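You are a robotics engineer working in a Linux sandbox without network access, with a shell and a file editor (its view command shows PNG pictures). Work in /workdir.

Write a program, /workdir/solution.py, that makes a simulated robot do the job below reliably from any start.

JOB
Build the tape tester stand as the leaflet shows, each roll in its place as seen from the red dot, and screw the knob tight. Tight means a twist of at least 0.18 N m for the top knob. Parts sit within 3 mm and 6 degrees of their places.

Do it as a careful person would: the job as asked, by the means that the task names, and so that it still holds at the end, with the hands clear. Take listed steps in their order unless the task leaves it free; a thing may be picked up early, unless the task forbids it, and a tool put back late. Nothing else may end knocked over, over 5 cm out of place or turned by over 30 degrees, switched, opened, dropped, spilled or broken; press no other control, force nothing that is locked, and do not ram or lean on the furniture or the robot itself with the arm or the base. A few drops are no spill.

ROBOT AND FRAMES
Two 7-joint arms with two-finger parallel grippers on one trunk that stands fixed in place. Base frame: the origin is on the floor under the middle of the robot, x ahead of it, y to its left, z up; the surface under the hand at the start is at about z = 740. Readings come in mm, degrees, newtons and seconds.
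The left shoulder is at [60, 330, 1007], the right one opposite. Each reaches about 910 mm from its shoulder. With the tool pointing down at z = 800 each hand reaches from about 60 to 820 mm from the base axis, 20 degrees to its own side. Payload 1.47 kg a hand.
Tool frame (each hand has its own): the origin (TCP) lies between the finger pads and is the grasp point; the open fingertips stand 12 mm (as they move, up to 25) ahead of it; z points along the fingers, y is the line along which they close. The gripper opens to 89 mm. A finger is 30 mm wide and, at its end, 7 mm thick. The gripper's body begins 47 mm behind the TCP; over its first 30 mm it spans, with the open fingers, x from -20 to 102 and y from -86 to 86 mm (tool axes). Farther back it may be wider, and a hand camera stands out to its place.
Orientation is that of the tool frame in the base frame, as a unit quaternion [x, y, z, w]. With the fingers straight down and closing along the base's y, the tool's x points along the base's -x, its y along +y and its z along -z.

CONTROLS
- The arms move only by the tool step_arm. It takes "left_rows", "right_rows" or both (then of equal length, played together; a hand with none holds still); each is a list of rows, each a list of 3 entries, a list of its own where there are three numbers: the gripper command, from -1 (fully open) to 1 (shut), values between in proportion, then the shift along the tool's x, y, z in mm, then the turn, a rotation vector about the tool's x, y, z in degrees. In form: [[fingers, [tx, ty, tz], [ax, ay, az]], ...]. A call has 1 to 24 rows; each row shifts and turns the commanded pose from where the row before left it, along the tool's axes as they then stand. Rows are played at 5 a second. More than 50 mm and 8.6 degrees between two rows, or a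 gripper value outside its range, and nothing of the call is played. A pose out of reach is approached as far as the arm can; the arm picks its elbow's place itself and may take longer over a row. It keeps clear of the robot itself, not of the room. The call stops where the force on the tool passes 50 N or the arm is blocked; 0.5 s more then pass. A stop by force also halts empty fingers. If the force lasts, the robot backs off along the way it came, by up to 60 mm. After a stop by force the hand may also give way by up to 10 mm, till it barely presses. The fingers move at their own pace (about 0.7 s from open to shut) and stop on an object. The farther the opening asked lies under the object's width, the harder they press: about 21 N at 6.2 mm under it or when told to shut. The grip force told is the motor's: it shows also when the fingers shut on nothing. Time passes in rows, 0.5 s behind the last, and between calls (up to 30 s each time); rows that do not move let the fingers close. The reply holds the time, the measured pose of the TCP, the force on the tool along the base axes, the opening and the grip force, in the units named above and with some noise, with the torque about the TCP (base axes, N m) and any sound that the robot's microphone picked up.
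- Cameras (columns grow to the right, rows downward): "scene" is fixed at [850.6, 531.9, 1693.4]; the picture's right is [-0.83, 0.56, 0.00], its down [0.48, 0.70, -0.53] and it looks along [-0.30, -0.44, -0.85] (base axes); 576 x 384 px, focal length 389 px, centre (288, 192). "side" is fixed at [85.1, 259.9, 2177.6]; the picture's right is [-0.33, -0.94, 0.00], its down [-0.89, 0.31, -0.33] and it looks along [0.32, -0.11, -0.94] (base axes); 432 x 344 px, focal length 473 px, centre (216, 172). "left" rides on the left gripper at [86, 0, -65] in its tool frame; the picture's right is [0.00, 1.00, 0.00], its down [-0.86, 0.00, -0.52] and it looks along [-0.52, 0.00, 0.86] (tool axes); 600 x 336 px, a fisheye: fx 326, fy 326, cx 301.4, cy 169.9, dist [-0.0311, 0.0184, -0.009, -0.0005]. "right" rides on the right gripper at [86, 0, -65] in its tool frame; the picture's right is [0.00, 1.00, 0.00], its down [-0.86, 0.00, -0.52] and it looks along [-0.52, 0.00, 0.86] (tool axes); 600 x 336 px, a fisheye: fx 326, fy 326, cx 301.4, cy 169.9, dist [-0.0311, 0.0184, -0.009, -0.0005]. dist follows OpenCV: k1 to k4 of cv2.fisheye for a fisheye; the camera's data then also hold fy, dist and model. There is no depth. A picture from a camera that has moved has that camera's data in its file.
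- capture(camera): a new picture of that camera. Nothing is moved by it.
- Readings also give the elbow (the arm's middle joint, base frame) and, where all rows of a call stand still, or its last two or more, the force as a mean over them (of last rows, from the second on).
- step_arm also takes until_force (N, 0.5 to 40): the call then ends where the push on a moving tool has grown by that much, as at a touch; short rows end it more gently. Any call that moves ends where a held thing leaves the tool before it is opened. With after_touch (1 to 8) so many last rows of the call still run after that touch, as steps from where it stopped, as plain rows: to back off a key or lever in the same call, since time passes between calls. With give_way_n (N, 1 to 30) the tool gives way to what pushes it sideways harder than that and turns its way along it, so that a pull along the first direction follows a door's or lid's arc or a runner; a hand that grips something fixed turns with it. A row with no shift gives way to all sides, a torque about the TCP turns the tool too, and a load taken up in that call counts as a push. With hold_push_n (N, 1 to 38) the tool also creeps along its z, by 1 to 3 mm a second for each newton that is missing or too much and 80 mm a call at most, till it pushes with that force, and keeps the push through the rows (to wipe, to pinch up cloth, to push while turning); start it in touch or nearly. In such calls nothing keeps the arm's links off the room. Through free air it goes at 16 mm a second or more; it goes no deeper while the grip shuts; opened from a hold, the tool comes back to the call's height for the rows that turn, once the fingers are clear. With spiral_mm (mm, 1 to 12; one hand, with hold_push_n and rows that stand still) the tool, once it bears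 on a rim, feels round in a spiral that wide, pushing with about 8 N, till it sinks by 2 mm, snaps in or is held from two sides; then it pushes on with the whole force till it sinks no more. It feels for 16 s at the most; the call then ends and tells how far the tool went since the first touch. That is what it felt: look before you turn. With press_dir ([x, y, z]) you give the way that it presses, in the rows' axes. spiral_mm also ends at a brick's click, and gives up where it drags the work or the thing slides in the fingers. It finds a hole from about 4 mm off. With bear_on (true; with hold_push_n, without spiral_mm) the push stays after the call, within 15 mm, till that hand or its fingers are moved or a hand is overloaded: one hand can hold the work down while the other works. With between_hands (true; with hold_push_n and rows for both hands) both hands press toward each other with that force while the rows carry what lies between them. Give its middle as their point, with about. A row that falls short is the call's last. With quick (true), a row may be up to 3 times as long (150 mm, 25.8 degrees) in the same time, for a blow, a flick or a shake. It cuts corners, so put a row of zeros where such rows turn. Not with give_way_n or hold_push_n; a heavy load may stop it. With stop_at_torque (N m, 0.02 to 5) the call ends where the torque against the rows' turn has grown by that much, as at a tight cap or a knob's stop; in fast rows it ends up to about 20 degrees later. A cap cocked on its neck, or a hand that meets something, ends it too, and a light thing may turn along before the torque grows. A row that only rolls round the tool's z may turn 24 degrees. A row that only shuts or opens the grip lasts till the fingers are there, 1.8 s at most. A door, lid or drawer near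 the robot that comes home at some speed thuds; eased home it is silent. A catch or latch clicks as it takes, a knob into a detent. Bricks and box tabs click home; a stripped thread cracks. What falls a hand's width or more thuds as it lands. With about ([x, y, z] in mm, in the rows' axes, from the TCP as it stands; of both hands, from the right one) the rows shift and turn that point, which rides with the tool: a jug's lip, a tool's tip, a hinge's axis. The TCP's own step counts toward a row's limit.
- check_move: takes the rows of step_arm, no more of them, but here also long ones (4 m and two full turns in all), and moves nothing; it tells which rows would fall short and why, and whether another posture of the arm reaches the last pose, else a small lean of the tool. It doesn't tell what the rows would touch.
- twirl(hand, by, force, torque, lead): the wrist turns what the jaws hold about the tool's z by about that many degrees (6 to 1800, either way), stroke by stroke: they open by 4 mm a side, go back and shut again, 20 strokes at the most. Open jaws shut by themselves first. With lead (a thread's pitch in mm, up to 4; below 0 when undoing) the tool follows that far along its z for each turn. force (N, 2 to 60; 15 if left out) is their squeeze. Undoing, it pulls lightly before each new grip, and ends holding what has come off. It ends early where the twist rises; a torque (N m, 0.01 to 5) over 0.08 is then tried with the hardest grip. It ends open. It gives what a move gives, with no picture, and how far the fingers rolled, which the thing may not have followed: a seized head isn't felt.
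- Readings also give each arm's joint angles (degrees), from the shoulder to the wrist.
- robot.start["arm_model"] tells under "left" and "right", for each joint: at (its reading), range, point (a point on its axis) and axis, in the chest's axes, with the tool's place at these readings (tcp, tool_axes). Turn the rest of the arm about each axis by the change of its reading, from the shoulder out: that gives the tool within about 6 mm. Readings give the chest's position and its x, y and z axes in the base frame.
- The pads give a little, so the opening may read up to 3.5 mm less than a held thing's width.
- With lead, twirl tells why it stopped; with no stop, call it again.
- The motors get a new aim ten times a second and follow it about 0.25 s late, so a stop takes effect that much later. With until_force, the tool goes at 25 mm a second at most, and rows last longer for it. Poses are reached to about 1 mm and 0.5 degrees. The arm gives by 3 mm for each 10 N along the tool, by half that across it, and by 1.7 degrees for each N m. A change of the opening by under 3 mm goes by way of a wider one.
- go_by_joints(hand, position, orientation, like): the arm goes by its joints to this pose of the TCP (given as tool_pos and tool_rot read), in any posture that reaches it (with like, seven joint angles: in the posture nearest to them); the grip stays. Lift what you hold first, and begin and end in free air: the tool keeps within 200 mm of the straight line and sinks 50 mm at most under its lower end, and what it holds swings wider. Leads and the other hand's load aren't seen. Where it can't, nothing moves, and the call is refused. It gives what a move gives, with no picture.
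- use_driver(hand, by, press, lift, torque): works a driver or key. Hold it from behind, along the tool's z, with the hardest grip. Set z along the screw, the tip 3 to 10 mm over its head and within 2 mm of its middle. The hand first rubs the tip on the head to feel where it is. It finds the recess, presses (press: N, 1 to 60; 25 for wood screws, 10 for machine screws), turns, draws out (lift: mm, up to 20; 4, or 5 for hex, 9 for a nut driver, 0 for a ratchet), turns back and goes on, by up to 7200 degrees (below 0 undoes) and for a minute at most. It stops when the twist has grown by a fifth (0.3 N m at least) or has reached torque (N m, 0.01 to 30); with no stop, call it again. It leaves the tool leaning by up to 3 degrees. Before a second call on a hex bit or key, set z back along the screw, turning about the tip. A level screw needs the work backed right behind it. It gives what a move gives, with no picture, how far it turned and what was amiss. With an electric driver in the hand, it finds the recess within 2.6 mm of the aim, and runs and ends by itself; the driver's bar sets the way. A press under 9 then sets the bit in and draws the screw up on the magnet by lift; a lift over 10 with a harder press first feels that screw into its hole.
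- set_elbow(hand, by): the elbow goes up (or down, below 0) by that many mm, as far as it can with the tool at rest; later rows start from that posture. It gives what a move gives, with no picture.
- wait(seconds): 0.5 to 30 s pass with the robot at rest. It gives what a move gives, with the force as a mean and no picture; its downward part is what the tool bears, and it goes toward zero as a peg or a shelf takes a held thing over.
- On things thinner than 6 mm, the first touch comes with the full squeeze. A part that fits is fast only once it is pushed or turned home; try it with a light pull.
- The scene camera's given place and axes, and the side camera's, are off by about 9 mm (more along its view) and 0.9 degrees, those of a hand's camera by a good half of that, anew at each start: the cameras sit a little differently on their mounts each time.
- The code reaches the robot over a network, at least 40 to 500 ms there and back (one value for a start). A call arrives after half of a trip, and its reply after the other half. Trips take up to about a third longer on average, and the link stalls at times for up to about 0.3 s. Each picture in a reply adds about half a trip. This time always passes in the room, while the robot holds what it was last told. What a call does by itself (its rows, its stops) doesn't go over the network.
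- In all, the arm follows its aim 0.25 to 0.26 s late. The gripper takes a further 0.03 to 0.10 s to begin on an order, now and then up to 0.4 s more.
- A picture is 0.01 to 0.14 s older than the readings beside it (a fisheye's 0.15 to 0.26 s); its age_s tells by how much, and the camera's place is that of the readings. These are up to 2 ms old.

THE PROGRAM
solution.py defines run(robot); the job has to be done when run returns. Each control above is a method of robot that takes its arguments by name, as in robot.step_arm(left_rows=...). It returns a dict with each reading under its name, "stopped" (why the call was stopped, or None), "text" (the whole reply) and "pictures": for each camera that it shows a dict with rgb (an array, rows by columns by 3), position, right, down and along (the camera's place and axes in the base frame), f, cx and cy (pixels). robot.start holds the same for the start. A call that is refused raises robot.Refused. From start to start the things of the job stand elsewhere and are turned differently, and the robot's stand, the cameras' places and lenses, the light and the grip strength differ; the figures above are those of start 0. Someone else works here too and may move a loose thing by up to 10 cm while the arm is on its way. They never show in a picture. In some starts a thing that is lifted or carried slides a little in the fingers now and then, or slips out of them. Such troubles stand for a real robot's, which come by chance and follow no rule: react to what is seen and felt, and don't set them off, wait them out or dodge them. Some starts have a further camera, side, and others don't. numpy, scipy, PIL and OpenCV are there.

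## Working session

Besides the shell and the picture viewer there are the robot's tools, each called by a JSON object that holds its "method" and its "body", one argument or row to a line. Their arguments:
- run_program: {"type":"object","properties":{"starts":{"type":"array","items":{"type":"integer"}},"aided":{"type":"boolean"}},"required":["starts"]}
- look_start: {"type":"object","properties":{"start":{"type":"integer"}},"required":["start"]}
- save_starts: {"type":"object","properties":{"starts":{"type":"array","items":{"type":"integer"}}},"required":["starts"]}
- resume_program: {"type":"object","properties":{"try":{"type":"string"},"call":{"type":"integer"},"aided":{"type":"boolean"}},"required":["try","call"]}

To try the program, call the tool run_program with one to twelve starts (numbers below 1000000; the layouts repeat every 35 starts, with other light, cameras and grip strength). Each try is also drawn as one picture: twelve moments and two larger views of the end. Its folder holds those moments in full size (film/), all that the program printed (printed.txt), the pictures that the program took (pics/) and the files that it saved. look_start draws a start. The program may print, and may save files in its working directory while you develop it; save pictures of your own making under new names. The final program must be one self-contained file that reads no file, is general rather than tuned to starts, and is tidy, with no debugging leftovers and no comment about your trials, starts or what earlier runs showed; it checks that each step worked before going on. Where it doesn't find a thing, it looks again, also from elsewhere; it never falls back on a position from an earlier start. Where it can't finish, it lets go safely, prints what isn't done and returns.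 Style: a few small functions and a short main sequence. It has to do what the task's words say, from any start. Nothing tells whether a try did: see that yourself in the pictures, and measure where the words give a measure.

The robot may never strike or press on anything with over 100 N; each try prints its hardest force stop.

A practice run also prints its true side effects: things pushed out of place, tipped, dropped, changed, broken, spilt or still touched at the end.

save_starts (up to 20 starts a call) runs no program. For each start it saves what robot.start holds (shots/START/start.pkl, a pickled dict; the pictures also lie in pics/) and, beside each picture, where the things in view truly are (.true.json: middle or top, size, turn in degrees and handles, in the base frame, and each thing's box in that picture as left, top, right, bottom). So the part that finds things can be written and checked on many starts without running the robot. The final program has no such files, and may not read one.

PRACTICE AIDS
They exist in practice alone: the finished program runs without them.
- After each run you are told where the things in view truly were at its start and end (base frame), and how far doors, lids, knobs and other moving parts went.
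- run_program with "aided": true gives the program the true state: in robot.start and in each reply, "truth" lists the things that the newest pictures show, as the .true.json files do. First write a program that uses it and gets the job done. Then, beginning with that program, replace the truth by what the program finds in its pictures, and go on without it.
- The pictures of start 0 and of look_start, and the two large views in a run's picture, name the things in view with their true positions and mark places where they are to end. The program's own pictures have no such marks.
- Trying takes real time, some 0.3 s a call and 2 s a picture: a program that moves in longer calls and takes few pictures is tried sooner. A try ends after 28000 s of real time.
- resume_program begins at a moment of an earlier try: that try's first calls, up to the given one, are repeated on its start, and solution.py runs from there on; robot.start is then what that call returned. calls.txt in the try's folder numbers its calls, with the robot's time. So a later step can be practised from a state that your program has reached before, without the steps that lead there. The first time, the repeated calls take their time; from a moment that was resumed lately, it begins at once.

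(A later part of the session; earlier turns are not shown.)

{"method": "run_program", "body": {
  "starts": [12,13,14,15,16,17,18,19,20,21,22,23]
}}

```text
start 12: the program ran to its end; ended at 1343 s after 746 calls; force stops 0; side effects: stand peg on the floor; picture: runs/042_start12/film.png
truly, at the start (base frame, mm): tester stand foot middle [469.0, 187.0, 817.0], turned -126.0 degrees; wooden peg middle [653.0, 523.0, 759.0], turned 146.0 degrees; red tester roll middle [725.0, -195.0, 754.0], turned 46.0 degrees; wooden peg middle [375.0, 373.0, 759.0], turned -117.0 degrees; yellow tester roll middle [440.0, -107.0, 750.0], turned 80.0 degrees; wooden peg middle [680.0, 89.0, 759.0], turned 26.0 degrees; green tester roll middle [703.0, -79.0, 754.0], turned 82.0 degrees; wooden peg middle [578.0, 404.0, 763.0], turned -162.0 degrees; blue tester roll middle [575.0, -355.0, 750.0], turned 43.0 degrees; round shelf middle [697.0, 226.0, 765.0], turned -82.0 degrees; wooden peg middle [500.0, 550.0, 759.0], turned 62.0 degrees; pink tester roll middle [458.0, 25.0, 750.0], turned 66.0 degrees; wooden peg middle [632.0, 425.0, 763.0], turned -56.0 degrees; orange tester roll middle [534.0, 34.0, 750.0], turned -14.0 degrees; wooden peg middle [555.0, 542.0, 759.0], turned 32.0 degrees; teal tester roll middle [546.0, -217.0, 754.0], turned -93.0 degrees
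truly, at the end (base frame, mm): tester stand foot middle [469.0, 187.0, 817.0], turned -126.0 degrees; wooden peg middle [477.0, 136.0, 773.0], turned -144.0 degrees; red tester roll middle [725.0, -195.0, 754.0], turned 46.0 degrees; wooden peg middle [358.0, 321.0, 759.0], turned 124.0 degrees; yellow tester roll middle [440.0, -107.0, 750.0], turned 80.0 degrees; wooden peg middle [299.0, 57.0, 753.0], turned -80.0 degrees; green tester roll middle [703.0, -79.0, 754.0], turned 82.0 degrees; wooden peg middle [578.0, 404.0, 763.0], turned -162.0 degrees; blue tester roll middle [575.0, -355.0, 750.0], turned 43.0 degrees; round shelf middle [697.0, 226.0, 765.0], turned -82.0 degrees; wooden peg middle [361.0, -19.0, 759.0], turned 72.0 degrees; pink tester roll middle [458.0, 25.0, 750.0], turned 66.0 degrees; wooden peg middle [418.0, 178.0, 773.0], turned -55.0 degrees; orange tester roll middle [534.0, 34.0, 750.0], turned -14.0 degrees; wooden peg middle [244.0, 605.0, 13.0], turned 165.0 degrees; teal tester roll middle [546.0, -217.0, 754.0], turned -93.0 degrees
Setback: the peg is not seen in its place.
Setback: the peg is not seen in its place.
Setback: the peg is not where it was.
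Setback: the fingers did not get the peg.
Setback: the peg has left the fingers.
Setback: the peg is not where it was.
Setback: the peg is not where it was.
Setback: the peg has shifted.
Setback: the peg is not where it was.
Setback: the fingers did not get the peg.
Setback: the peg is not where it was.
Not done: peg, peg, yellow, green, blue, red, shelf, peg, peg, peg, peg, orange, teal, purple, pink, knob

start 13: the program ran to its end; ended at 2112 s after 1032 calls; force stops 0; side effects: stand peg on the floor; picture: runs/042_start13/film.png
truly, at the start (base frame, mm): tester stand foot middle [546.0, 25.0, 817.0], turned -106.0 degrees; wooden peg middle [540.0, 316.0, 759.0], turned 165.0 degrees; red tester roll middle [517.0, -114.0, 750.0], turned -85.0 degrees; wooden peg middle [467.0, 193.0, 759.0], turned 50.0 degrees; yellow tester roll middle [728.0, -430.0, 750.0], turned 132.0 degrees; wooden peg middle [514.0, 415.0, 759.0], turned -58.0 degrees; green tester roll middle [631.0, -167.0, 754.0], turned 169.0 degrees; wooden peg middle [795.0, -20.0, 759.0], turned 13.0 degrees; blue tester roll middle [777.0, -320.0, 754.0], turned 56.0 degrees; round shelf middle [739.0, 115.0, 765.0], turned -86.0 degrees; wooden peg middle [846.0, 388.0, 759.0], turned -24.0 degrees; pink tester roll middle [501.0, -221.0, 750.0], turned -54.0 degrees; wooden peg middle [761.0, 416.0, 759.0], turned -157.0 degrees; orange tester roll middle [612.0, -242.0, 754.0], turned -49.0 degrees; wooden peg middle [538.0, 159.0, 759.0], turned -157.0 degrees; teal tester roll middle [752.0, -228.0, 754.0], turned -103.0 degrees
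truly, at the end (base frame, mm): tester stand foot middle [546.0, 26.0, 817.0], turned -106.0 degrees; wooden peg middle [567.0, -13.0, 858.0], turned 164.0 degrees; red tester roll middle [524.0, 66.0, 774.0], turned 174.0 degrees; wooden peg middle [372.0, -26.0, 13.0], turned -102.0 degrees; yellow tester roll middle [503.0, 2.0, 774.0], turned 102.0 degrees; wooden peg middle [585.0, 47.0, 858.0], turned 107.0 degrees; green tester roll middle [571.0, -20.0, 774.0], turned -172.0 degrees; wooden peg middle [502.0, 1.0, 773.0], turned 63.0 degrees; blue tester roll middle [590.0, 52.0, 774.0], turned -95.0 degrees; round shelf middle [546.0, 25.0, 859.0], turned -106.0 degrees; wooden peg middle [591.0, 51.0, 773.0], turned -101.0 degrees; pink tester roll middle [525.0, 64.0, 859.0], turned 106.0 degrees; wooden peg middle [526.0, 64.0, 858.0], turned 26.0 degrees; orange tester roll middle [509.0, 5.0, 859.0], turned 0.0 degrees; wooden peg middle [571.0, -19.0, 773.0], turned -108.0 degrees; teal tester roll middle [568.0, -14.0, 859.0], turned -123.0 degrees
Setback: the peg is not seen in its place.
Setback: the peg is not seen in its place.
Setback: the peg is not seen in its place.
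Setback: the peg is not seen in its place.
Setback: the peg has left the fingers.
Setback: the peg has left the fingers.
The stand is built and the knob is tight.

start 14: the program ran to its end; ended at 2968 s after 1697 calls; force stops 0; side effects: none; picture: runs/042_start14/film.png
truly, at the start (base frame, mm): tester stand foot middle [505.0, -22.0, 817.0], turned 55.0 degrees; wooden peg middle [494.0, 179.0, 759.0], turned -3.0 degrees; red tester roll middle [761.0, -301.0, 754.0], turned 155.0 degrees; wooden peg middle [490.0, 123.0, 759.0], turned -91.0 degrees; yellow tester roll middle [525.0, -413.0, 750.0], turned 174.0 degrees; wooden peg middle [548.0, 339.0, 759.0], turned 154.0 degrees; green tester roll middle [668.0, -460.0, 750.0], turned 171.0 degrees; wooden peg middle [605.0, 363.0, 759.0], turned -153.0 degrees; blue tester roll middle [771.0, -376.0, 754.0], turned 165.0 degrees; round shelf middle [734.0, 87.0, 765.0], turned -88.0 degrees; wooden peg middle [660.0, 267.0, 763.0], turned -54.0 degrees; pink tester roll middle [458.0, -193.0, 750.0], turned -94.0 degrees; wooden peg middle [692.0, 362.0, 759.0], turned -13.0 degrees; orange tester roll middle [758.0, -211.0, 754.0], turned -150.0 degrees; wooden peg middle [762.0, 263.0, 763.0], turned -78.0 degrees; teal tester roll middle [631.0, -285.0, 754.0], turned 10.0 degrees
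truly, at the end (base frame, mm): tester stand foot middle [505.0, -23.0, 817.0], turned 56.0 degrees; wooden peg middle [515.0, -73.0, 773.0], turned 20.0 degrees; red tester roll middle [516.0, -72.0, 774.0], turned -105.0 degrees; wooden peg middle [548.0, -15.0, 858.0], turned 84.0 degrees; yellow tester roll middle [555.0, -13.0, 774.0], turned -63.0 degrees; wooden peg middle [455.0, -33.0, 773.0], turned -156.0 degrees; green tester roll middle [496.0, 27.0, 774.0], turned -179.0 degrees; wooden peg middle [497.0, 20.0, 858.0], turned -80.0 degrees; blue tester roll middle [457.0, -33.0, 774.0], turned -164.0 degrees; round shelf middle [505.0, -23.0, 859.0], turned -124.0 degrees; wooden peg middle [496.0, 27.0, 773.0], turned 85.0 degrees; pink tester roll middle [458.0, -193.0, 750.0], turned -94.0 degrees; wooden peg middle [174.0, 10.0, 59.0], turned -154.0 degrees; orange tester roll middle [761.0, -214.0, 754.0], turned -150.0 degrees; wooden peg middle [462.0, -32.0, 858.0], turned 149.0 degrees; teal tester roll middle [631.0, -285.0, 754.0], turned 10.0 degrees
Setback: the peg is not seen in its place.
Setback: the peg has left the fingers.
Setback: the peg is not seen in its place.
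Setback: the peg has left the fingers.
Setback: the peg is not seen in its place.
Setback: the peg is not seen in its place.
Setback: the peg has left the fingers.
Setback: the peg has left the fingers.
Setback: the peg is not seen in its place.
Setback: no peg is in sight.
Setback: no peg is in sight.
Setback: no peg is in sight.
Setback: no peg is in sight.
Setback: no peg is in sight.
Setback: no peg is in sight.
Setback: no peg is in sight.
Setback: no peg is in sight.
Setback: no peg is in sight.
Setback: no peg is in sight.
Not done: peg, orange, teal, purple, pink, knob

start 15: the program ran to its end; ended at 2707 s after 1228 calls; force stops 0; side effects: none; picture: runs/042_start15/film.png
truly, at the start (base frame, mm): tester stand foot middle [405.0, 11.0, 817.0], turned 119.0 degrees; wooden peg middle [742.0, 307.0, 763.0], turned -78.0 degrees; red tester roll middle [377.0, -162.0, 750.0], turned 64.0 degrees; wooden peg middle [468.0, 225.0, 759.0], turned 24.0 degrees; yellow tester roll middle [725.0, -287.0, 754.0], turned 164.0 degrees; wooden peg middle [690.0, 334.0, 763.0], turned 58.0 degrees; green tester roll middle [570.0, -240.0, 754.0], turned 89.0 degrees; wooden peg middle [457.0, 343.0, 759.0], turned -106.0 degrees; blue tester roll middle [459.0, -369.0, 750.0], turned -100.0 degrees; round shelf middle [693.0, 131.0, 765.0], turned -88.0 degrees; wooden peg middle [642.0, 433.0, 759.0], turned 85.0 degrees; pink tester roll middle [638.0, -237.0, 754.0], turned -137.0 degrees; wooden peg middle [550.0, 106.0, 759.0], turned -43.0 degrees; orange tester roll middle [586.0, 12.0, 750.0], turned -117.0 degrees; wooden peg middle [742.0, 0.0, 759.0], turned 12.0 degrees; teal tester roll middle [670.0, 5.0, 750.0],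 turned 17.0 degrees
truly, at the end (base frame, mm): tester stand foot middle [408.0, 8.0, 817.0], turned 120.0 degrees; wooden peg middle [373.0, -130.0, 753.0], turned -140.0 degrees; red tester roll middle [455.0, -4.0, 774.0], turned -134.0 degrees; wooden peg middle [394.0, -41.0, 773.0], turned 103.0 degrees; yellow tester roll middle [421.0, 57.0, 774.0], turned 95.0 degrees; wooden peg middle [366.0, 20.0, 858.0], turned -21.0 degrees; green tester roll middle [359.0, 22.0, 774.0], turned 133.0 degrees; wooden peg middle [457.0, -5.0, 773.0], turned 65.0 degrees; blue tester roll middle [394.0, -39.0, 774.0], turned 51.0 degrees; round shelf middle [408.0, 9.0, 859.0], turned -60.0 degrees; wooden peg middle [390.0, -35.0, 860.0], turned 57.0 degrees; pink tester roll middle [638.0, -237.0, 754.0], turned -137.0 degrees; wooden peg middle [419.0, 51.0, 858.0], turned -81.0 degrees; orange tester roll middle [586.0, 12.0, 750.0], turned -117.0 degrees; wooden peg middle [358.0, 21.0, 773.0], turned 63.0 degrees; teal tester roll middle [670.0, 5.0, 750.0], turned 17.0 degrees
Setback: the peg is not seen in its place.
Setback: the hand met something on its way.
Setback: the hand met something on its way.
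Setback: the peg is not seen in its place.
Setback: the hand met something on its way.
Setback: the hand met something on its way.
Setback: the peg is not seen in its place.
Setback: the peg has left the fingers.
Setback: the hand met something on its way.
Setback: the hand met something on its way.
Setback: the hand met something on its way.
Setback: the hand met something on its way.
Setback: the hand met something on its way.
Setback: the hand met something on its way.
Setback: the hand met something on its way.
Setback: the hand met something on its way.
Not done: peg, peg, orange, teal, purple, pink, knob

start 16: the program ran to its end; ended at 1774 s after 1012 calls; force stops 0; side effects: none; picture: runs/042_start16/film.png
truly, at the start (base frame, mm): tester stand foot middle [508.0, -100.0, 817.0], turned -80.0 degrees; wooden peg middle [460.0, 75.0, 759.0], turned 74.0 degrees; red tester roll middle [685.0, -169.0, 750.0], turned -89.0 degrees; wooden peg middle [447.0, 132.0, 759.0], turned -23.0 degrees; yellow tester roll middle [350.0, -301.0, 750.0], turned -179.0 degrees; wooden peg middle [692.0, 176.0, 763.0], turned -143.0 degrees; green tester roll middle [471.0, -488.0, 750.0], turned 116.0 degrees; wooden peg middle [552.0, 279.0, 759.0], turned -124.0 degrees; blue tester roll middle [738.0, -93.0, 750.0], turned 90.0 degrees; round shelf middle [699.0, 25.0, 765.0], turned -90.0 degrees; wooden peg middle [863.0, 230.0, 759.0], turned -138.0 degrees; pink tester roll middle [571.0, -427.0, 754.0], turned -100.0 degrees; wooden peg middle [493.0, 26.0, 759.0], turned 89.0 degrees; orange tester roll middle [696.0, -407.0, 754.0], turned 84.0 degrees; wooden peg middle [725.0, 329.0, 759.0], turned 101.0 degrees; teal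 tester roll middle [617.0, -356.0, 754.0], turned 47.0 degrees
truly, at the end (base frame, mm): tester stand foot middle [509.0, -98.0, 817.0], turned -81.0 degrees; wooden peg middle [468.0, -68.0, 773.0], turned 165.0 degrees; red tester roll middle [469.0, -67.0, 774.0], turned -160.0 degrees; wooden peg middle [550.0, -128.0, 773.0], turned -5.0 degrees; yellow tester roll middle [480.0, -137.0, 774.0], turned 179.0 degrees; wooden peg middle [545.0, -124.0, 858.0], turned -29.0 degrees; green tester roll middle [551.0, -128.0, 774.0], turned -167.0 degrees; wooden peg middle [484.0, -133.0, 858.0], turned -154.0 degrees; blue tester roll middle [539.0, -57.0, 774.0], turned -1.0 degrees; round shelf middle [509.0, -98.0, 859.0], turned -81.0 degrees; wooden peg middle [479.0, -138.0, 773.0], turned -117.0 degrees; pink tester roll middle [474.0, -72.0, 859.0], turned 118.0 degrees; wooden peg middle [535.0, -62.0, 858.0], turned -129.0 degrees; orange tester roll middle [484.0, -132.0, 859.0], turned -178.0 degrees; wooden peg middle [539.0, -57.0, 773.0], turned 47.0 degrees; teal tester roll middle [546.0, -124.0, 859.0], turned -15.0 degrees
Setback: the peg is not seen in its place.
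Setback: the peg is not seen in its place.
Setback: the peg is not where it was.
Setback: the peg is not seen in its place.
Setback: the peg is not seen in its place.
Setback: the knob has left the fingers.
The stand is built and the knob is tight.

start 17: the program ran to its end; ended at 1478 s after 858 calls; force stops 0; side effects: none; picture: runs/042_start17/film.png
truly, at the start (base frame, mm): tester stand foot middle [495.0, 165.0, 817.0], turned -148.0 degrees; wooden peg middle [508.0, 476.0, 759.0], turned 20.0 degrees; red tester roll middle [373.0, -24.0, 750.0], turned 121.0 degrees; wooden peg middle [600.0, 558.0, 759.0], turned -119.0 degrees; yellow tester roll middle [422.0, -199.0, 750.0], turned 115.0 degrees; wooden peg middle [491.0, 406.0, 759.0], turned 4.0 degrees; green tester roll middle [634.0, -61.0, 754.0], turned 60.0 degrees; wooden peg middle [684.0, 432.0, 763.0], turned 164.0 degrees; blue tester roll middle [708.0, -114.0, 754.0], turned 59.0 degrees; round shelf middle [693.0, 209.0, 765.0], turned 94.0 degrees; wooden peg middle [438.0, 313.0, 759.0], turned -145.0 degrees; pink tester roll middle [554.0, -174.0, 754.0], turned 77.0 degrees; wooden peg middle [662.0, 76.0, 759.0], turned -170.0 degrees; orange tester roll middle [498.0, -284.0, 750.0], turned 88.0 degrees; wooden peg middle [619.0, 406.0, 763.0], turned 138.0 degrees; teal tester roll middle [469.0, -11.0, 750.0], turned 179.0 degrees
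truly, at the end (base frame, mm): tester stand foot middle [496.0, 163.0, 817.0], turned -147.0 degrees; wooden peg middle [487.0, 121.0, 858.0], turned -175.0 degrees; red tester roll middle [507.0, 212.0, 774.0], turned 52.0 degrees; wooden peg middle [507.0, 213.0, 773.0], turned -158.0 degrees; yellow tester roll middle [447.0, 175.0, 774.0], turned 175.0 degrees; wooden peg middle [505.0, 206.0, 858.0], turned 126.0 degrees; green tester roll middle [486.0, 114.0, 774.0], turned 111.0 degrees; wooden peg middle [546.0, 153.0, 773.0], turned -45.0 degrees; blue tester roll middle [545.0, 154.0, 774.0], turned -161.0 degrees; round shelf middle [496.0, 163.0, 859.0], turned 123.0 degrees; wooden peg middle [453.0, 172.0, 858.0], turned -104.0 degrees; pink tester roll middle [505.0, 206.0, 859.0], turned 167.0 degrees; wooden peg middle [485.0, 114.0, 773.0], turned -149.0 degrees; orange tester roll middle [454.0, 172.0, 859.0], turned 38.0 degrees; wooden peg middle [446.0, 174.0, 773.0], turned 119.0 degrees; teal tester roll middle [487.0, 121.0, 859.0], turned -92.0 degrees
Setback: the peg has left the fingers.
Setback: the peg is not seen in its place.
Setback: the peg is not seen in its place.
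The stand is built and the knob is tight.

start 18: the program ran to its end; ended at 1538 s after 928 calls; force stops 0; side effects: none; picture: runs/042_start18/film.png
truly, at the start (base frame, mm): tester stand foot middle [504.0, -31.0, 817.0], turned -95.0 degrees; wooden peg middle [388.0, 41.0, 759.0], turned -93.0 degrees; red tester roll middle [459.0, -186.0, 750.0], turned 16.0 degrees; wooden peg middle [581.0, 109.0, 759.0], turned -75.0 degrees; yellow tester roll middle [766.0, -338.0, 754.0], turned -70.0 degrees; wooden peg middle [597.0, 231.0, 763.0], turned -156.0 degrees; green tester roll middle [534.0, -175.0, 750.0], turned 107.0 degrees; wooden peg middle [672.0, 349.0, 759.0], turned -152.0 degrees; blue tester roll middle [552.0, -450.0, 750.0], turned 130.0 degrees; round shelf middle [741.0, 59.0, 765.0], turned -92.0 degrees; wooden peg middle [846.0, 289.0, 759.0], turned -116.0 degrees; pink tester roll middle [775.0, -212.0, 754.0], turned 45.0 degrees; wooden peg middle [459.0, 296.0, 759.0], turned 4.0 degrees; orange tester roll middle [737.0, -473.0, 750.0], turned 71.0 degrees; wooden peg middle [905.0, 140.0, 759.0], turned -114.0 degrees; teal tester roll middle [400.0, -323.0, 750.0], turned -60.0 degrees
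truly, at the end (base frame, mm): tester stand foot middle [502.0, -31.0, 817.0], turned -98.0 degrees; wooden peg middle [532.0, -72.0, 773.0], turned -17.0 degrees; red tester roll middle [473.0, 10.0, 774.0], turned 44.0 degrees; wooden peg middle [565.0, -148.0, 753.0], turned 16.0 degrees; yellow tester roll middle [461.0, -60.0, 774.0], turned 37.0 degrees; wooden peg middle [461.0, -62.0, 773.0], turned -166.0 degrees; green tester roll middle [532.0, -71.0, 774.0], turned 144.0 degrees; wooden peg middle [542.0, -1.0, 773.0], turned 164.0 degrees; blue tester roll middle [542.0, -2.0, 774.0], turned 87.0 degrees; round shelf middle [502.0, -31.0, 859.0], turned -102.0 degrees; wooden peg middle [526.0, -68.0, 858.0], turned 110.0 degrees; pink tester roll middle [775.0, -212.0, 754.0], turned 45.0 degrees; wooden peg middle [466.0, -55.0, 858.0], turned -26.0 degrees; orange tester roll middle [737.0, -473.0, 750.0], turned 71.0 degrees; wooden peg middle [472.0, 9.0, 773.0], turned 175.0 degrees; teal tester roll middle [400.0, -323.0, 750.0], turned -60.0 degrees
Setback: the peg is not seen in its place.
Setback: the peg is not seen in its place.
Setback: the peg is not seen in its place.
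Setback: the peg is not where it was.
Setback: the peg is not seen in its place.
Setback: the fingers did not get the peg.
Setback: no hand can get at the peg.
Setback: no hand can get at the peg.
Setback: no hand can get at the peg.
Setback: no hand can get at the peg.
Setback: no hand can get at the peg.
Setback: no hand can get at the peg.
Setback: no hand can get at the peg.
Setback: no hand can get at the peg.
Setback: no hand can get at the peg.
Setback: the hand met something on its way.
Not done: peg, peg, orange, teal, purple, pink, knob

start 19: the program ran to its end; ended at 1815 s after 1072 calls; force stops 0; side effects: none; picture: runs/042_start19/film.png
truly, at the start (base frame, mm): tester stand foot middle [518.0, 21.0, 817.0], turned 81.0 degrees; wooden peg middle [665.0, 350.0, 759.0], turned -29.0 degrees; red tester roll middle [598.0, -327.0, 754.0], turned -120.0 degrees; wooden peg middle [508.0, 219.0, 759.0], turned -51.0 degrees; yellow tester roll middle [434.0, -317.0, 750.0], turned 106.0 degrees; wooden peg middle [781.0, -24.0, 759.0], turned -111.0 degrees; green tester roll middle [634.0, -193.0, 754.0], turned 60.0 degrees; wooden peg middle [774.0, 238.0, 763.0], turned 39.0 degrees; blue tester roll middle [738.0, -211.0, 754.0], turned -61.0 degrees; round shelf middle [705.0, 87.0, 765.0], turned -91.0 degrees; wooden peg middle [660.0, 424.0, 759.0], turned -137.0 degrees; pink tester roll middle [749.0, -290.0, 754.0], turned 98.0 degrees; wooden peg middle [684.0, 264.0, 763.0], turned -87.0 degrees; orange tester roll middle [676.0, -483.0, 750.0], turned 122.0 degrees; wooden peg middle [862.0, 178.0, 759.0], turned 69.0 degrees; teal tester roll middle [493.0, -157.0, 750.0], turned 22.0 degrees
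truly, at the end (base frame, mm): tester stand foot middle [520.0, 20.0, 817.0], turned 80.0 degrees; wooden peg middle [495.0, 57.0, 858.0], turned -40.0 degrees; red tester roll middle [549.0, -21.0, 774.0], turned 20.0 degrees; wooden peg middle [555.0, 46.0, 858.0], turned -103.0 degrees; yellow tester roll middle [561.0, 49.0, 774.0], turned -15.0 degrees; wooden peg middle [490.0, 62.0, 773.0], turned -171.0 degrees; green tester roll middle [491.0, 62.0, 774.0], turned 14.0 degrees; wooden peg middle [561.0, 50.0, 773.0], turned -61.0 degrees; blue tester roll middle [480.0, -9.0, 774.0], turned -2.0 degrees; round shelf middle [520.0, 21.0, 859.0], turned -99.0 degrees; wooden peg middle [479.0, -9.0, 773.0], turned -157.0 degrees; pink tester roll middle [546.0, -15.0, 859.0], turned 15.0 degrees; wooden peg middle [546.0, -15.0, 858.0], turned -104.0 degrees; orange tester roll middle [556.0, 46.0, 859.0], turned -169.0 degrees; wooden peg middle [484.0, -5.0, 858.0], turned 168.0 degrees; teal tester roll middle [495.0, 58.0, 859.0], turned 20.0 degrees
Setback: the peg is not seen in its place.
Setback: the green is not where it was.
Setback: the peg is not seen in its place.
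Setback: the peg has left the fingers.
Setback: the peg has left the fingers.
Setback: the peg is not seen in its place.
Setback: the stand is not in sight.
Setback: the knob has left the fingers.
The stand is built and the knob is tight.

start 20: the program ran to its end; ended at 2353 s after 1413 calls; force stops 0; side effects: none; picture: runs/042_start20/film.png
truly, at the start (base frame, mm): tester stand foot middle [554.0, -12.0, 817.0], turned -90.0 degrees; wooden peg middle [741.0, 263.0, 763.0], turned -52.0 degrees; red tester roll middle [485.0, -432.0, 750.0], turned -135.0 degrees; wooden peg middle [654.0, 462.0, 759.0], turned -127.0 degrees; yellow tester roll middle [386.0, -155.0, 750.0], turned 59.0 degrees; wooden peg middle [354.0, 125.0, 759.0], turned -122.0 degrees; green tester roll middle [634.0, -161.0, 754.0], turned 60.0 degrees; wooden peg middle [449.0, 369.0, 759.0], turned -51.0 degrees; blue tester roll middle [716.0, -308.0, 754.0], turned 133.0 degrees; round shelf middle [686.0, 138.0, 765.0], turned -88.0 degrees; wooden peg middle [570.0, 443.0, 759.0], turned -45.0 degrees; pink tester roll middle [473.0, -356.0, 750.0], turned -69.0 degrees; wooden peg middle [813.0, 205.0, 759.0], turned 14.0 degrees; orange tester roll middle [584.0, -234.0, 754.0], turned 6.0 degrees; wooden peg middle [500.0, 181.0, 759.0], turned 127.0 degrees; teal tester roll middle [560.0, -161.0, 754.0], turned -90.0 degrees
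truly, at the end (base frame, mm): tester stand foot middle [554.0, -12.0, 817.0], turned -90.0 degrees; wooden peg middle [523.0, 19.0, 858.0], turned -70.0 degrees; red tester roll middle [519.0, 24.0, 774.0], turned -75.0 degrees; wooden peg middle [585.0, 20.0, 858.0], turned -157.0 degrees; yellow tester roll middle [520.0, -47.0, 774.0], turned 168.0 degrees; wooden peg middle [590.0, 24.0, 773.0], turned 108.0 degrees; green tester roll middle [589.0, -46.0, 774.0], turned 100.0 degrees; wooden peg middle [518.0, 24.0, 773.0], turned -105.0 degrees; blue tester roll middle [590.0, 24.0, 774.0], turned 63.0 degrees; round shelf middle [554.0, -12.0, 859.0], turned -89.0 degrees; wooden peg middle [524.0, -43.0, 858.0], turned -77.0 degrees; pink tester roll middle [522.0, 18.0, 859.0], turned 14.0 degrees; wooden peg middle [519.0, -48.0, 773.0], turned 25.0 degrees; orange tester roll middle [526.0, -42.0, 859.0], turned 114.0 degrees; wooden peg middle [590.0, -47.0, 773.0], turned -163.0 degrees; teal tester roll middle [586.0, -43.0, 859.0], turned -11.0 degrees
Setback: the peg is not seen in its place.
Setback: the peg is not seen in its place.
Setback: the fingers did not get the peg.
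Setback: the peg is not seen in its place.
Setback: the peg has left the fingers.
Setback: the knob has left the fingers.
Setback: no knob is in sight.
Setback: no knob is in sight.
Setback: no knob is in sight.
Setback: no knob is in sight.
Setback: no knob is in sight.
Setback: no knob is in sight.
Setback: no knob is in sight.
Setback: no knob is in sight.
Setback: no knob is in sight.
Not done: knob

start 21: the program ran to its end; ended at 2169 s after 1224 calls; force stops 0; side effects: none; picture: runs/042_start21/film.png
truly, at the start (base frame, mm): tester stand foot middle [498.0, 10.0, 817.0], turned 102.0 degrees; wooden peg middle [660.0, 356.0, 759.0], turned 165.0 degrees; red tester roll middle [796.0, -352.0, 750.0], turned -157.0 degrees; wooden peg middle [504.0, 162.0, 759.0], turned -74.0 degrees; yellow tester roll middle [637.0, -242.0, 754.0], turned 95.0 degrees; wooden peg middle [593.0, 217.0, 763.0], turned -46.0 degrees; green tester roll middle [371.0, -195.0, 750.0], turned 87.0 degrees; wooden peg middle [666.0, 178.0, 763.0], turned -85.0 degrees; blue tester roll middle [689.0, -346.0, 754.0], turned -64.0 degrees; round shelf middle [681.0, 54.0, 765.0], turned -87.0 degrees; wooden peg middle [361.0, 83.0, 759.0], turned -159.0 degrees; pink tester roll middle [710.0, -466.0, 750.0], turned 159.0 degrees; wooden peg middle [404.0, 238.0, 759.0], turned -17.0 degrees; orange tester roll middle [457.0, -160.0, 750.0], turned 163.0 degrees; wooden peg middle [450.0, 401.0, 759.0], turned -131.0 degrees; teal tester roll middle [619.0, -135.0, 750.0], turned 15.0 degrees
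truly, at the end (base frame, mm): tester stand foot middle [498.0, 10.0, 817.0], turned 103.0 degrees; wooden peg middle [222.0, -35.0, 59.0], turned 136.0 degrees; red tester roll middle [541.0, -16.0, 774.0], turned -61.0 degrees; wooden peg middle [462.0, 33.0, 858.0], turned -154.0 degrees; yellow tester roll middle [527.0, 51.0, 774.0], turned 45.0 degrees; wooden peg middle [526.0, 52.0, 773.0], turned -156.0 degrees; green tester roll middle [457.0, 37.0, 774.0], turned 117.0 degrees; wooden peg middle [523.0, 47.0, 858.0], turned -87.0 degrees; blue tester roll middle [471.0, -33.0, 774.0], turned 66.0 degrees; round shelf middle [498.0, 10.0, 859.0], turned -78.0 degrees; wooden peg middle [471.0, -34.0, 773.0], turned -159.0 degrees; pink tester roll middle [710.0, -466.0, 750.0], turned 159.0 degrees; wooden peg middle [541.0, -17.0, 773.0], turned 135.0 degrees; orange tester roll middle [457.0, -164.0, 750.0], turned 163.0 degrees; wooden peg middle [475.0, -27.0, 858.0], turned 59.0 degrees; teal tester roll middle [619.0, -135.0, 750.0], turned 15.0 degrees
Setback: the peg is not seen in its place.
Setback: the peg is not seen in its place.
Setback: the peg has left the fingers.
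Setback: no peg is in sight.
Setback: no peg is in sight.
Setback: no peg is in sight.
Setback: no peg is in sight.
Setback: no peg is in sight.
Setback: no peg is in sight.
Setback: no peg is in sight.
Setback: no peg is in sight.
Setback: no peg is in sight.
Setback: no peg is in sight.
Not done: peg, orange, teal, purple, pink, knob

start 22: the program ran to its end; ended at 1352 s after 790 calls; force stops 0; side effects: none; picture: runs/042_start22/film.png
truly, at the start (base frame, mm): tester stand foot middle [582.0, 3.0, 817.0], turned -84.0 degrees; wooden peg middle [674.0, 303.0, 763.0], turned -84.0 degrees; red tester roll middle [499.0, -318.0, 750.0], turned -118.0 degrees; wooden peg middle [925.0, 319.0, 759.0], turned -168.0 degrees; yellow tester roll middle [739.0, -321.0, 754.0], turned 100.0 degrees; wooden peg middle [765.0, 446.0, 759.0], turned -69.0 degrees; green tester roll middle [689.0, -231.0, 754.0], turned -114.0 degrees; wooden peg middle [528.0, 444.0, 759.0], turned 163.0 degrees; blue tester roll middle [809.0, -403.0, 750.0], turned -104.0 degrees; round shelf middle [749.0, 125.0, 765.0], turned -90.0 degrees; wooden peg middle [595.0, 124.0, 759.0], turned 9.0 degrees; pink tester roll middle [492.0, -139.0, 750.0], turned -37.0 degrees; wooden peg middle [566.0, 168.0, 759.0], turned -180.0 degrees; orange tester roll middle [764.0, 8.0, 750.0], turned -28.0 degrees; wooden peg middle [469.0, 365.0, 759.0], turned -126.0 degrees; teal tester roll middle [736.0, -74.0, 750.0], turned -151.0 degrees
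truly, at the end (base frame, mm): tester stand foot middle [588.0, 5.0, 817.0], turned -90.0 degrees; wooden peg middle [553.0, -31.0, 773.0], turned -51.0 degrees; red tester roll middle [553.0, 41.0, 774.0], turned -74.0 degrees; wooden peg middle [558.0, 35.0, 858.0], turned 124.0 degrees; yellow tester roll middle [553.0, -31.0, 774.0], turned -126.0 degrees; wooden peg middle [625.0, 40.0, 773.0], turned -155.0 degrees; green tester roll middle [625.0, -31.0, 774.0], turned 20.0 degrees; wooden peg middle [552.0, 41.0, 773.0], turned 105.0 degrees; blue tester roll middle [626.0, 40.0, 774.0], turned -171.0 degrees; round shelf middle [588.0, 4.0, 859.0], turned -90.0 degrees; wooden peg middle [557.0, -27.0, 858.0], turned 112.0 degrees; pink tester roll middle [559.0, 36.0, 859.0], turned -34.0 degrees; wooden peg middle [620.0, -27.0, 858.0], turned 161.0 degrees; orange tester roll middle [558.0, -26.0, 859.0], turned 15.0 degrees; wooden peg middle [625.0, -32.0, 773.0], turned -102.0 degrees; teal tester roll middle [621.0, -28.0, 859.0], turned -138.0 degrees
Setback: the peg is not seen in its place.
Setback: the peg is not seen in its place.
Setback: the knob has left the fingers.
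The stand is built and the knob is tight.

start 23: the program ran to its end; ended at 3156 s after 1668 calls; force stops 0; side effects: none; picture: runs/042_start23/film.png
truly, at the start (base frame, mm): tester stand foot middle [530.0, -59.0, 817.0], turned -97.0 degrees; wooden peg middle [832.0, 226.0, 759.0], turned 24.0 degrees; red tester roll middle [412.0, -287.0, 750.0], turned -129.0 degrees; wooden peg middle [583.0, 381.0, 759.0], turned -169.0 degrees; yellow tester roll middle [723.0, -377.0, 754.0], turned 144.0 degrees; wooden peg middle [815.0, 343.0, 759.0], turned -48.0 degrees; green tester roll middle [685.0, -193.0, 754.0], turned 134.0 degrees; wooden peg middle [677.0, -67.0, 759.0], turned 64.0 degrees; blue tester roll middle [658.0, -277.0, 754.0], turned 176.0 degrees; round shelf middle [702.0, 77.0, 765.0], turned -90.0 degrees; wooden peg middle [426.0, 133.0, 759.0], turned 0.0 degrees; pink tester roll middle [667.0, -466.0, 750.0], turned 177.0 degrees; wooden peg middle [655.0, 368.0, 759.0], turned -144.0 degrees; orange tester roll middle [800.0, -320.0, 750.0], turned -44.0 degrees; wooden peg middle [694.0, 247.0, 763.0], turned 175.0 degrees; teal tester roll middle [471.0, -420.0, 750.0], turned -88.0 degrees
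truly, at the end (base frame, mm): tester stand foot middle [535.0, -64.0, 817.0], turned -96.0 degrees; wooden peg middle [513.0, -34.0, 860.0], turned 65.0 degrees; red tester roll middle [504.0, -24.0, 774.0], turned 152.0 degrees; wooden peg middle [503.0, -24.0, 773.0], turned 50.0 degrees; yellow tester roll middle [496.0, -96.0, 774.0], turned -166.0 degrees; wooden peg middle [495.0, -96.0, 773.0], turned -48.0 degrees; green tester roll middle [567.0, -103.0, 774.0], turned 134.0 degrees; wooden peg middle [569.0, -37.0, 858.0], turned -130.0 degrees; blue tester roll middle [574.0, -33.0, 774.0], turned 26.0 degrees; round shelf middle [535.0, -65.0, 859.0], turned -96.0 degrees; wooden peg middle [501.0, -91.0, 858.0], turned 99.0 degrees; pink tester roll middle [419.0, 60.0, 750.0], turned 62.0 degrees; wooden peg middle [574.0, -33.0, 773.0], turned 167.0 degrees; orange tester roll middle [501.0, -90.0, 859.0], turned 7.0 degrees; wooden peg middle [562.0, -98.0, 858.0], turned -108.0 degrees; teal tester roll middle [561.0, -97.0, 859.0], turned -159.0 degrees
Setback: the peg is not seen in its place.
Setback: the peg is not seen in its place.
Setback: the shelf is not where it was.
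Setback: the peg has left the fingers.
Setback: the roll does not go in.
Setback: the roll does not go in.
Setback: the roll does not go in.
Setback: the roll does not go in.
Setback: the roll does not go in.
Setback: the roll does not go in.
Setback: the roll does not go in.
Setback: the roll does not go in.
Setback: the roll does not go in.
Setback: the roll does not go in.
Not done: pink, knob
```

```bash
cd /workdir && ls && ls src dev && wc -l src/* && cat dev/build.sh
```

```text
__pycache__
dev
pics
runs
shots
solution.py
src
start0
view
dev:
M008.pkl
ba1.py
ba2.py
base.py
build.sh
check.py
col1.py
collect1.py
ed.py
ends.py
explore1.py
explore2.py
explore3.py
explore4.py
final_v040.txt
fk.py
geo.py
lg.sh
lib0.py
m0left.npy
meas.py
mont.py
resume.sh
setbacks.py
st_hold.py
st_ins.py
sumr.sh
t2.py
t3.py
t_cal.py
t_cover.py
t_cover2.py
t_dim.py
t_fit.py
t_plan.py
t_see.py
t_sight.py
t_stock.py
t_stray.py
test_ik.py
troubles.py
v1.py
x005.npy
x007.npy
x_drop.py
x_flip.py
x_knob.py
x_one.py
x_probe.py
x_recover.py
x_return.py
x_square.py

src:
10_head.py
20_see.py
30_fit.py
40_world.py
50_plan.py
60_hand.py
70_job.py
80_run.py
90_dev.py
  121 src/10_head.py
  128 src/20_see.py
  173 src/30_fit.py
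  331 src/40_world.py
  211 src/50_plan.py
  130 src/60_hand.py
  377 src/70_job.py
   53 src/80_run.py
   56 src/90_dev.py
 1580 total
#!/bin/bash
# build.sh [dev [extra files]] : concatenates src into solution.py
cd /workdir
cat src/[0-8]*.py > solution.py
if [ "$1" = dev ]; then shift; cat src/90_dev.py "$@" >> solution.py; fi
python -m py_compile solution.py && wc -l solution.py
```

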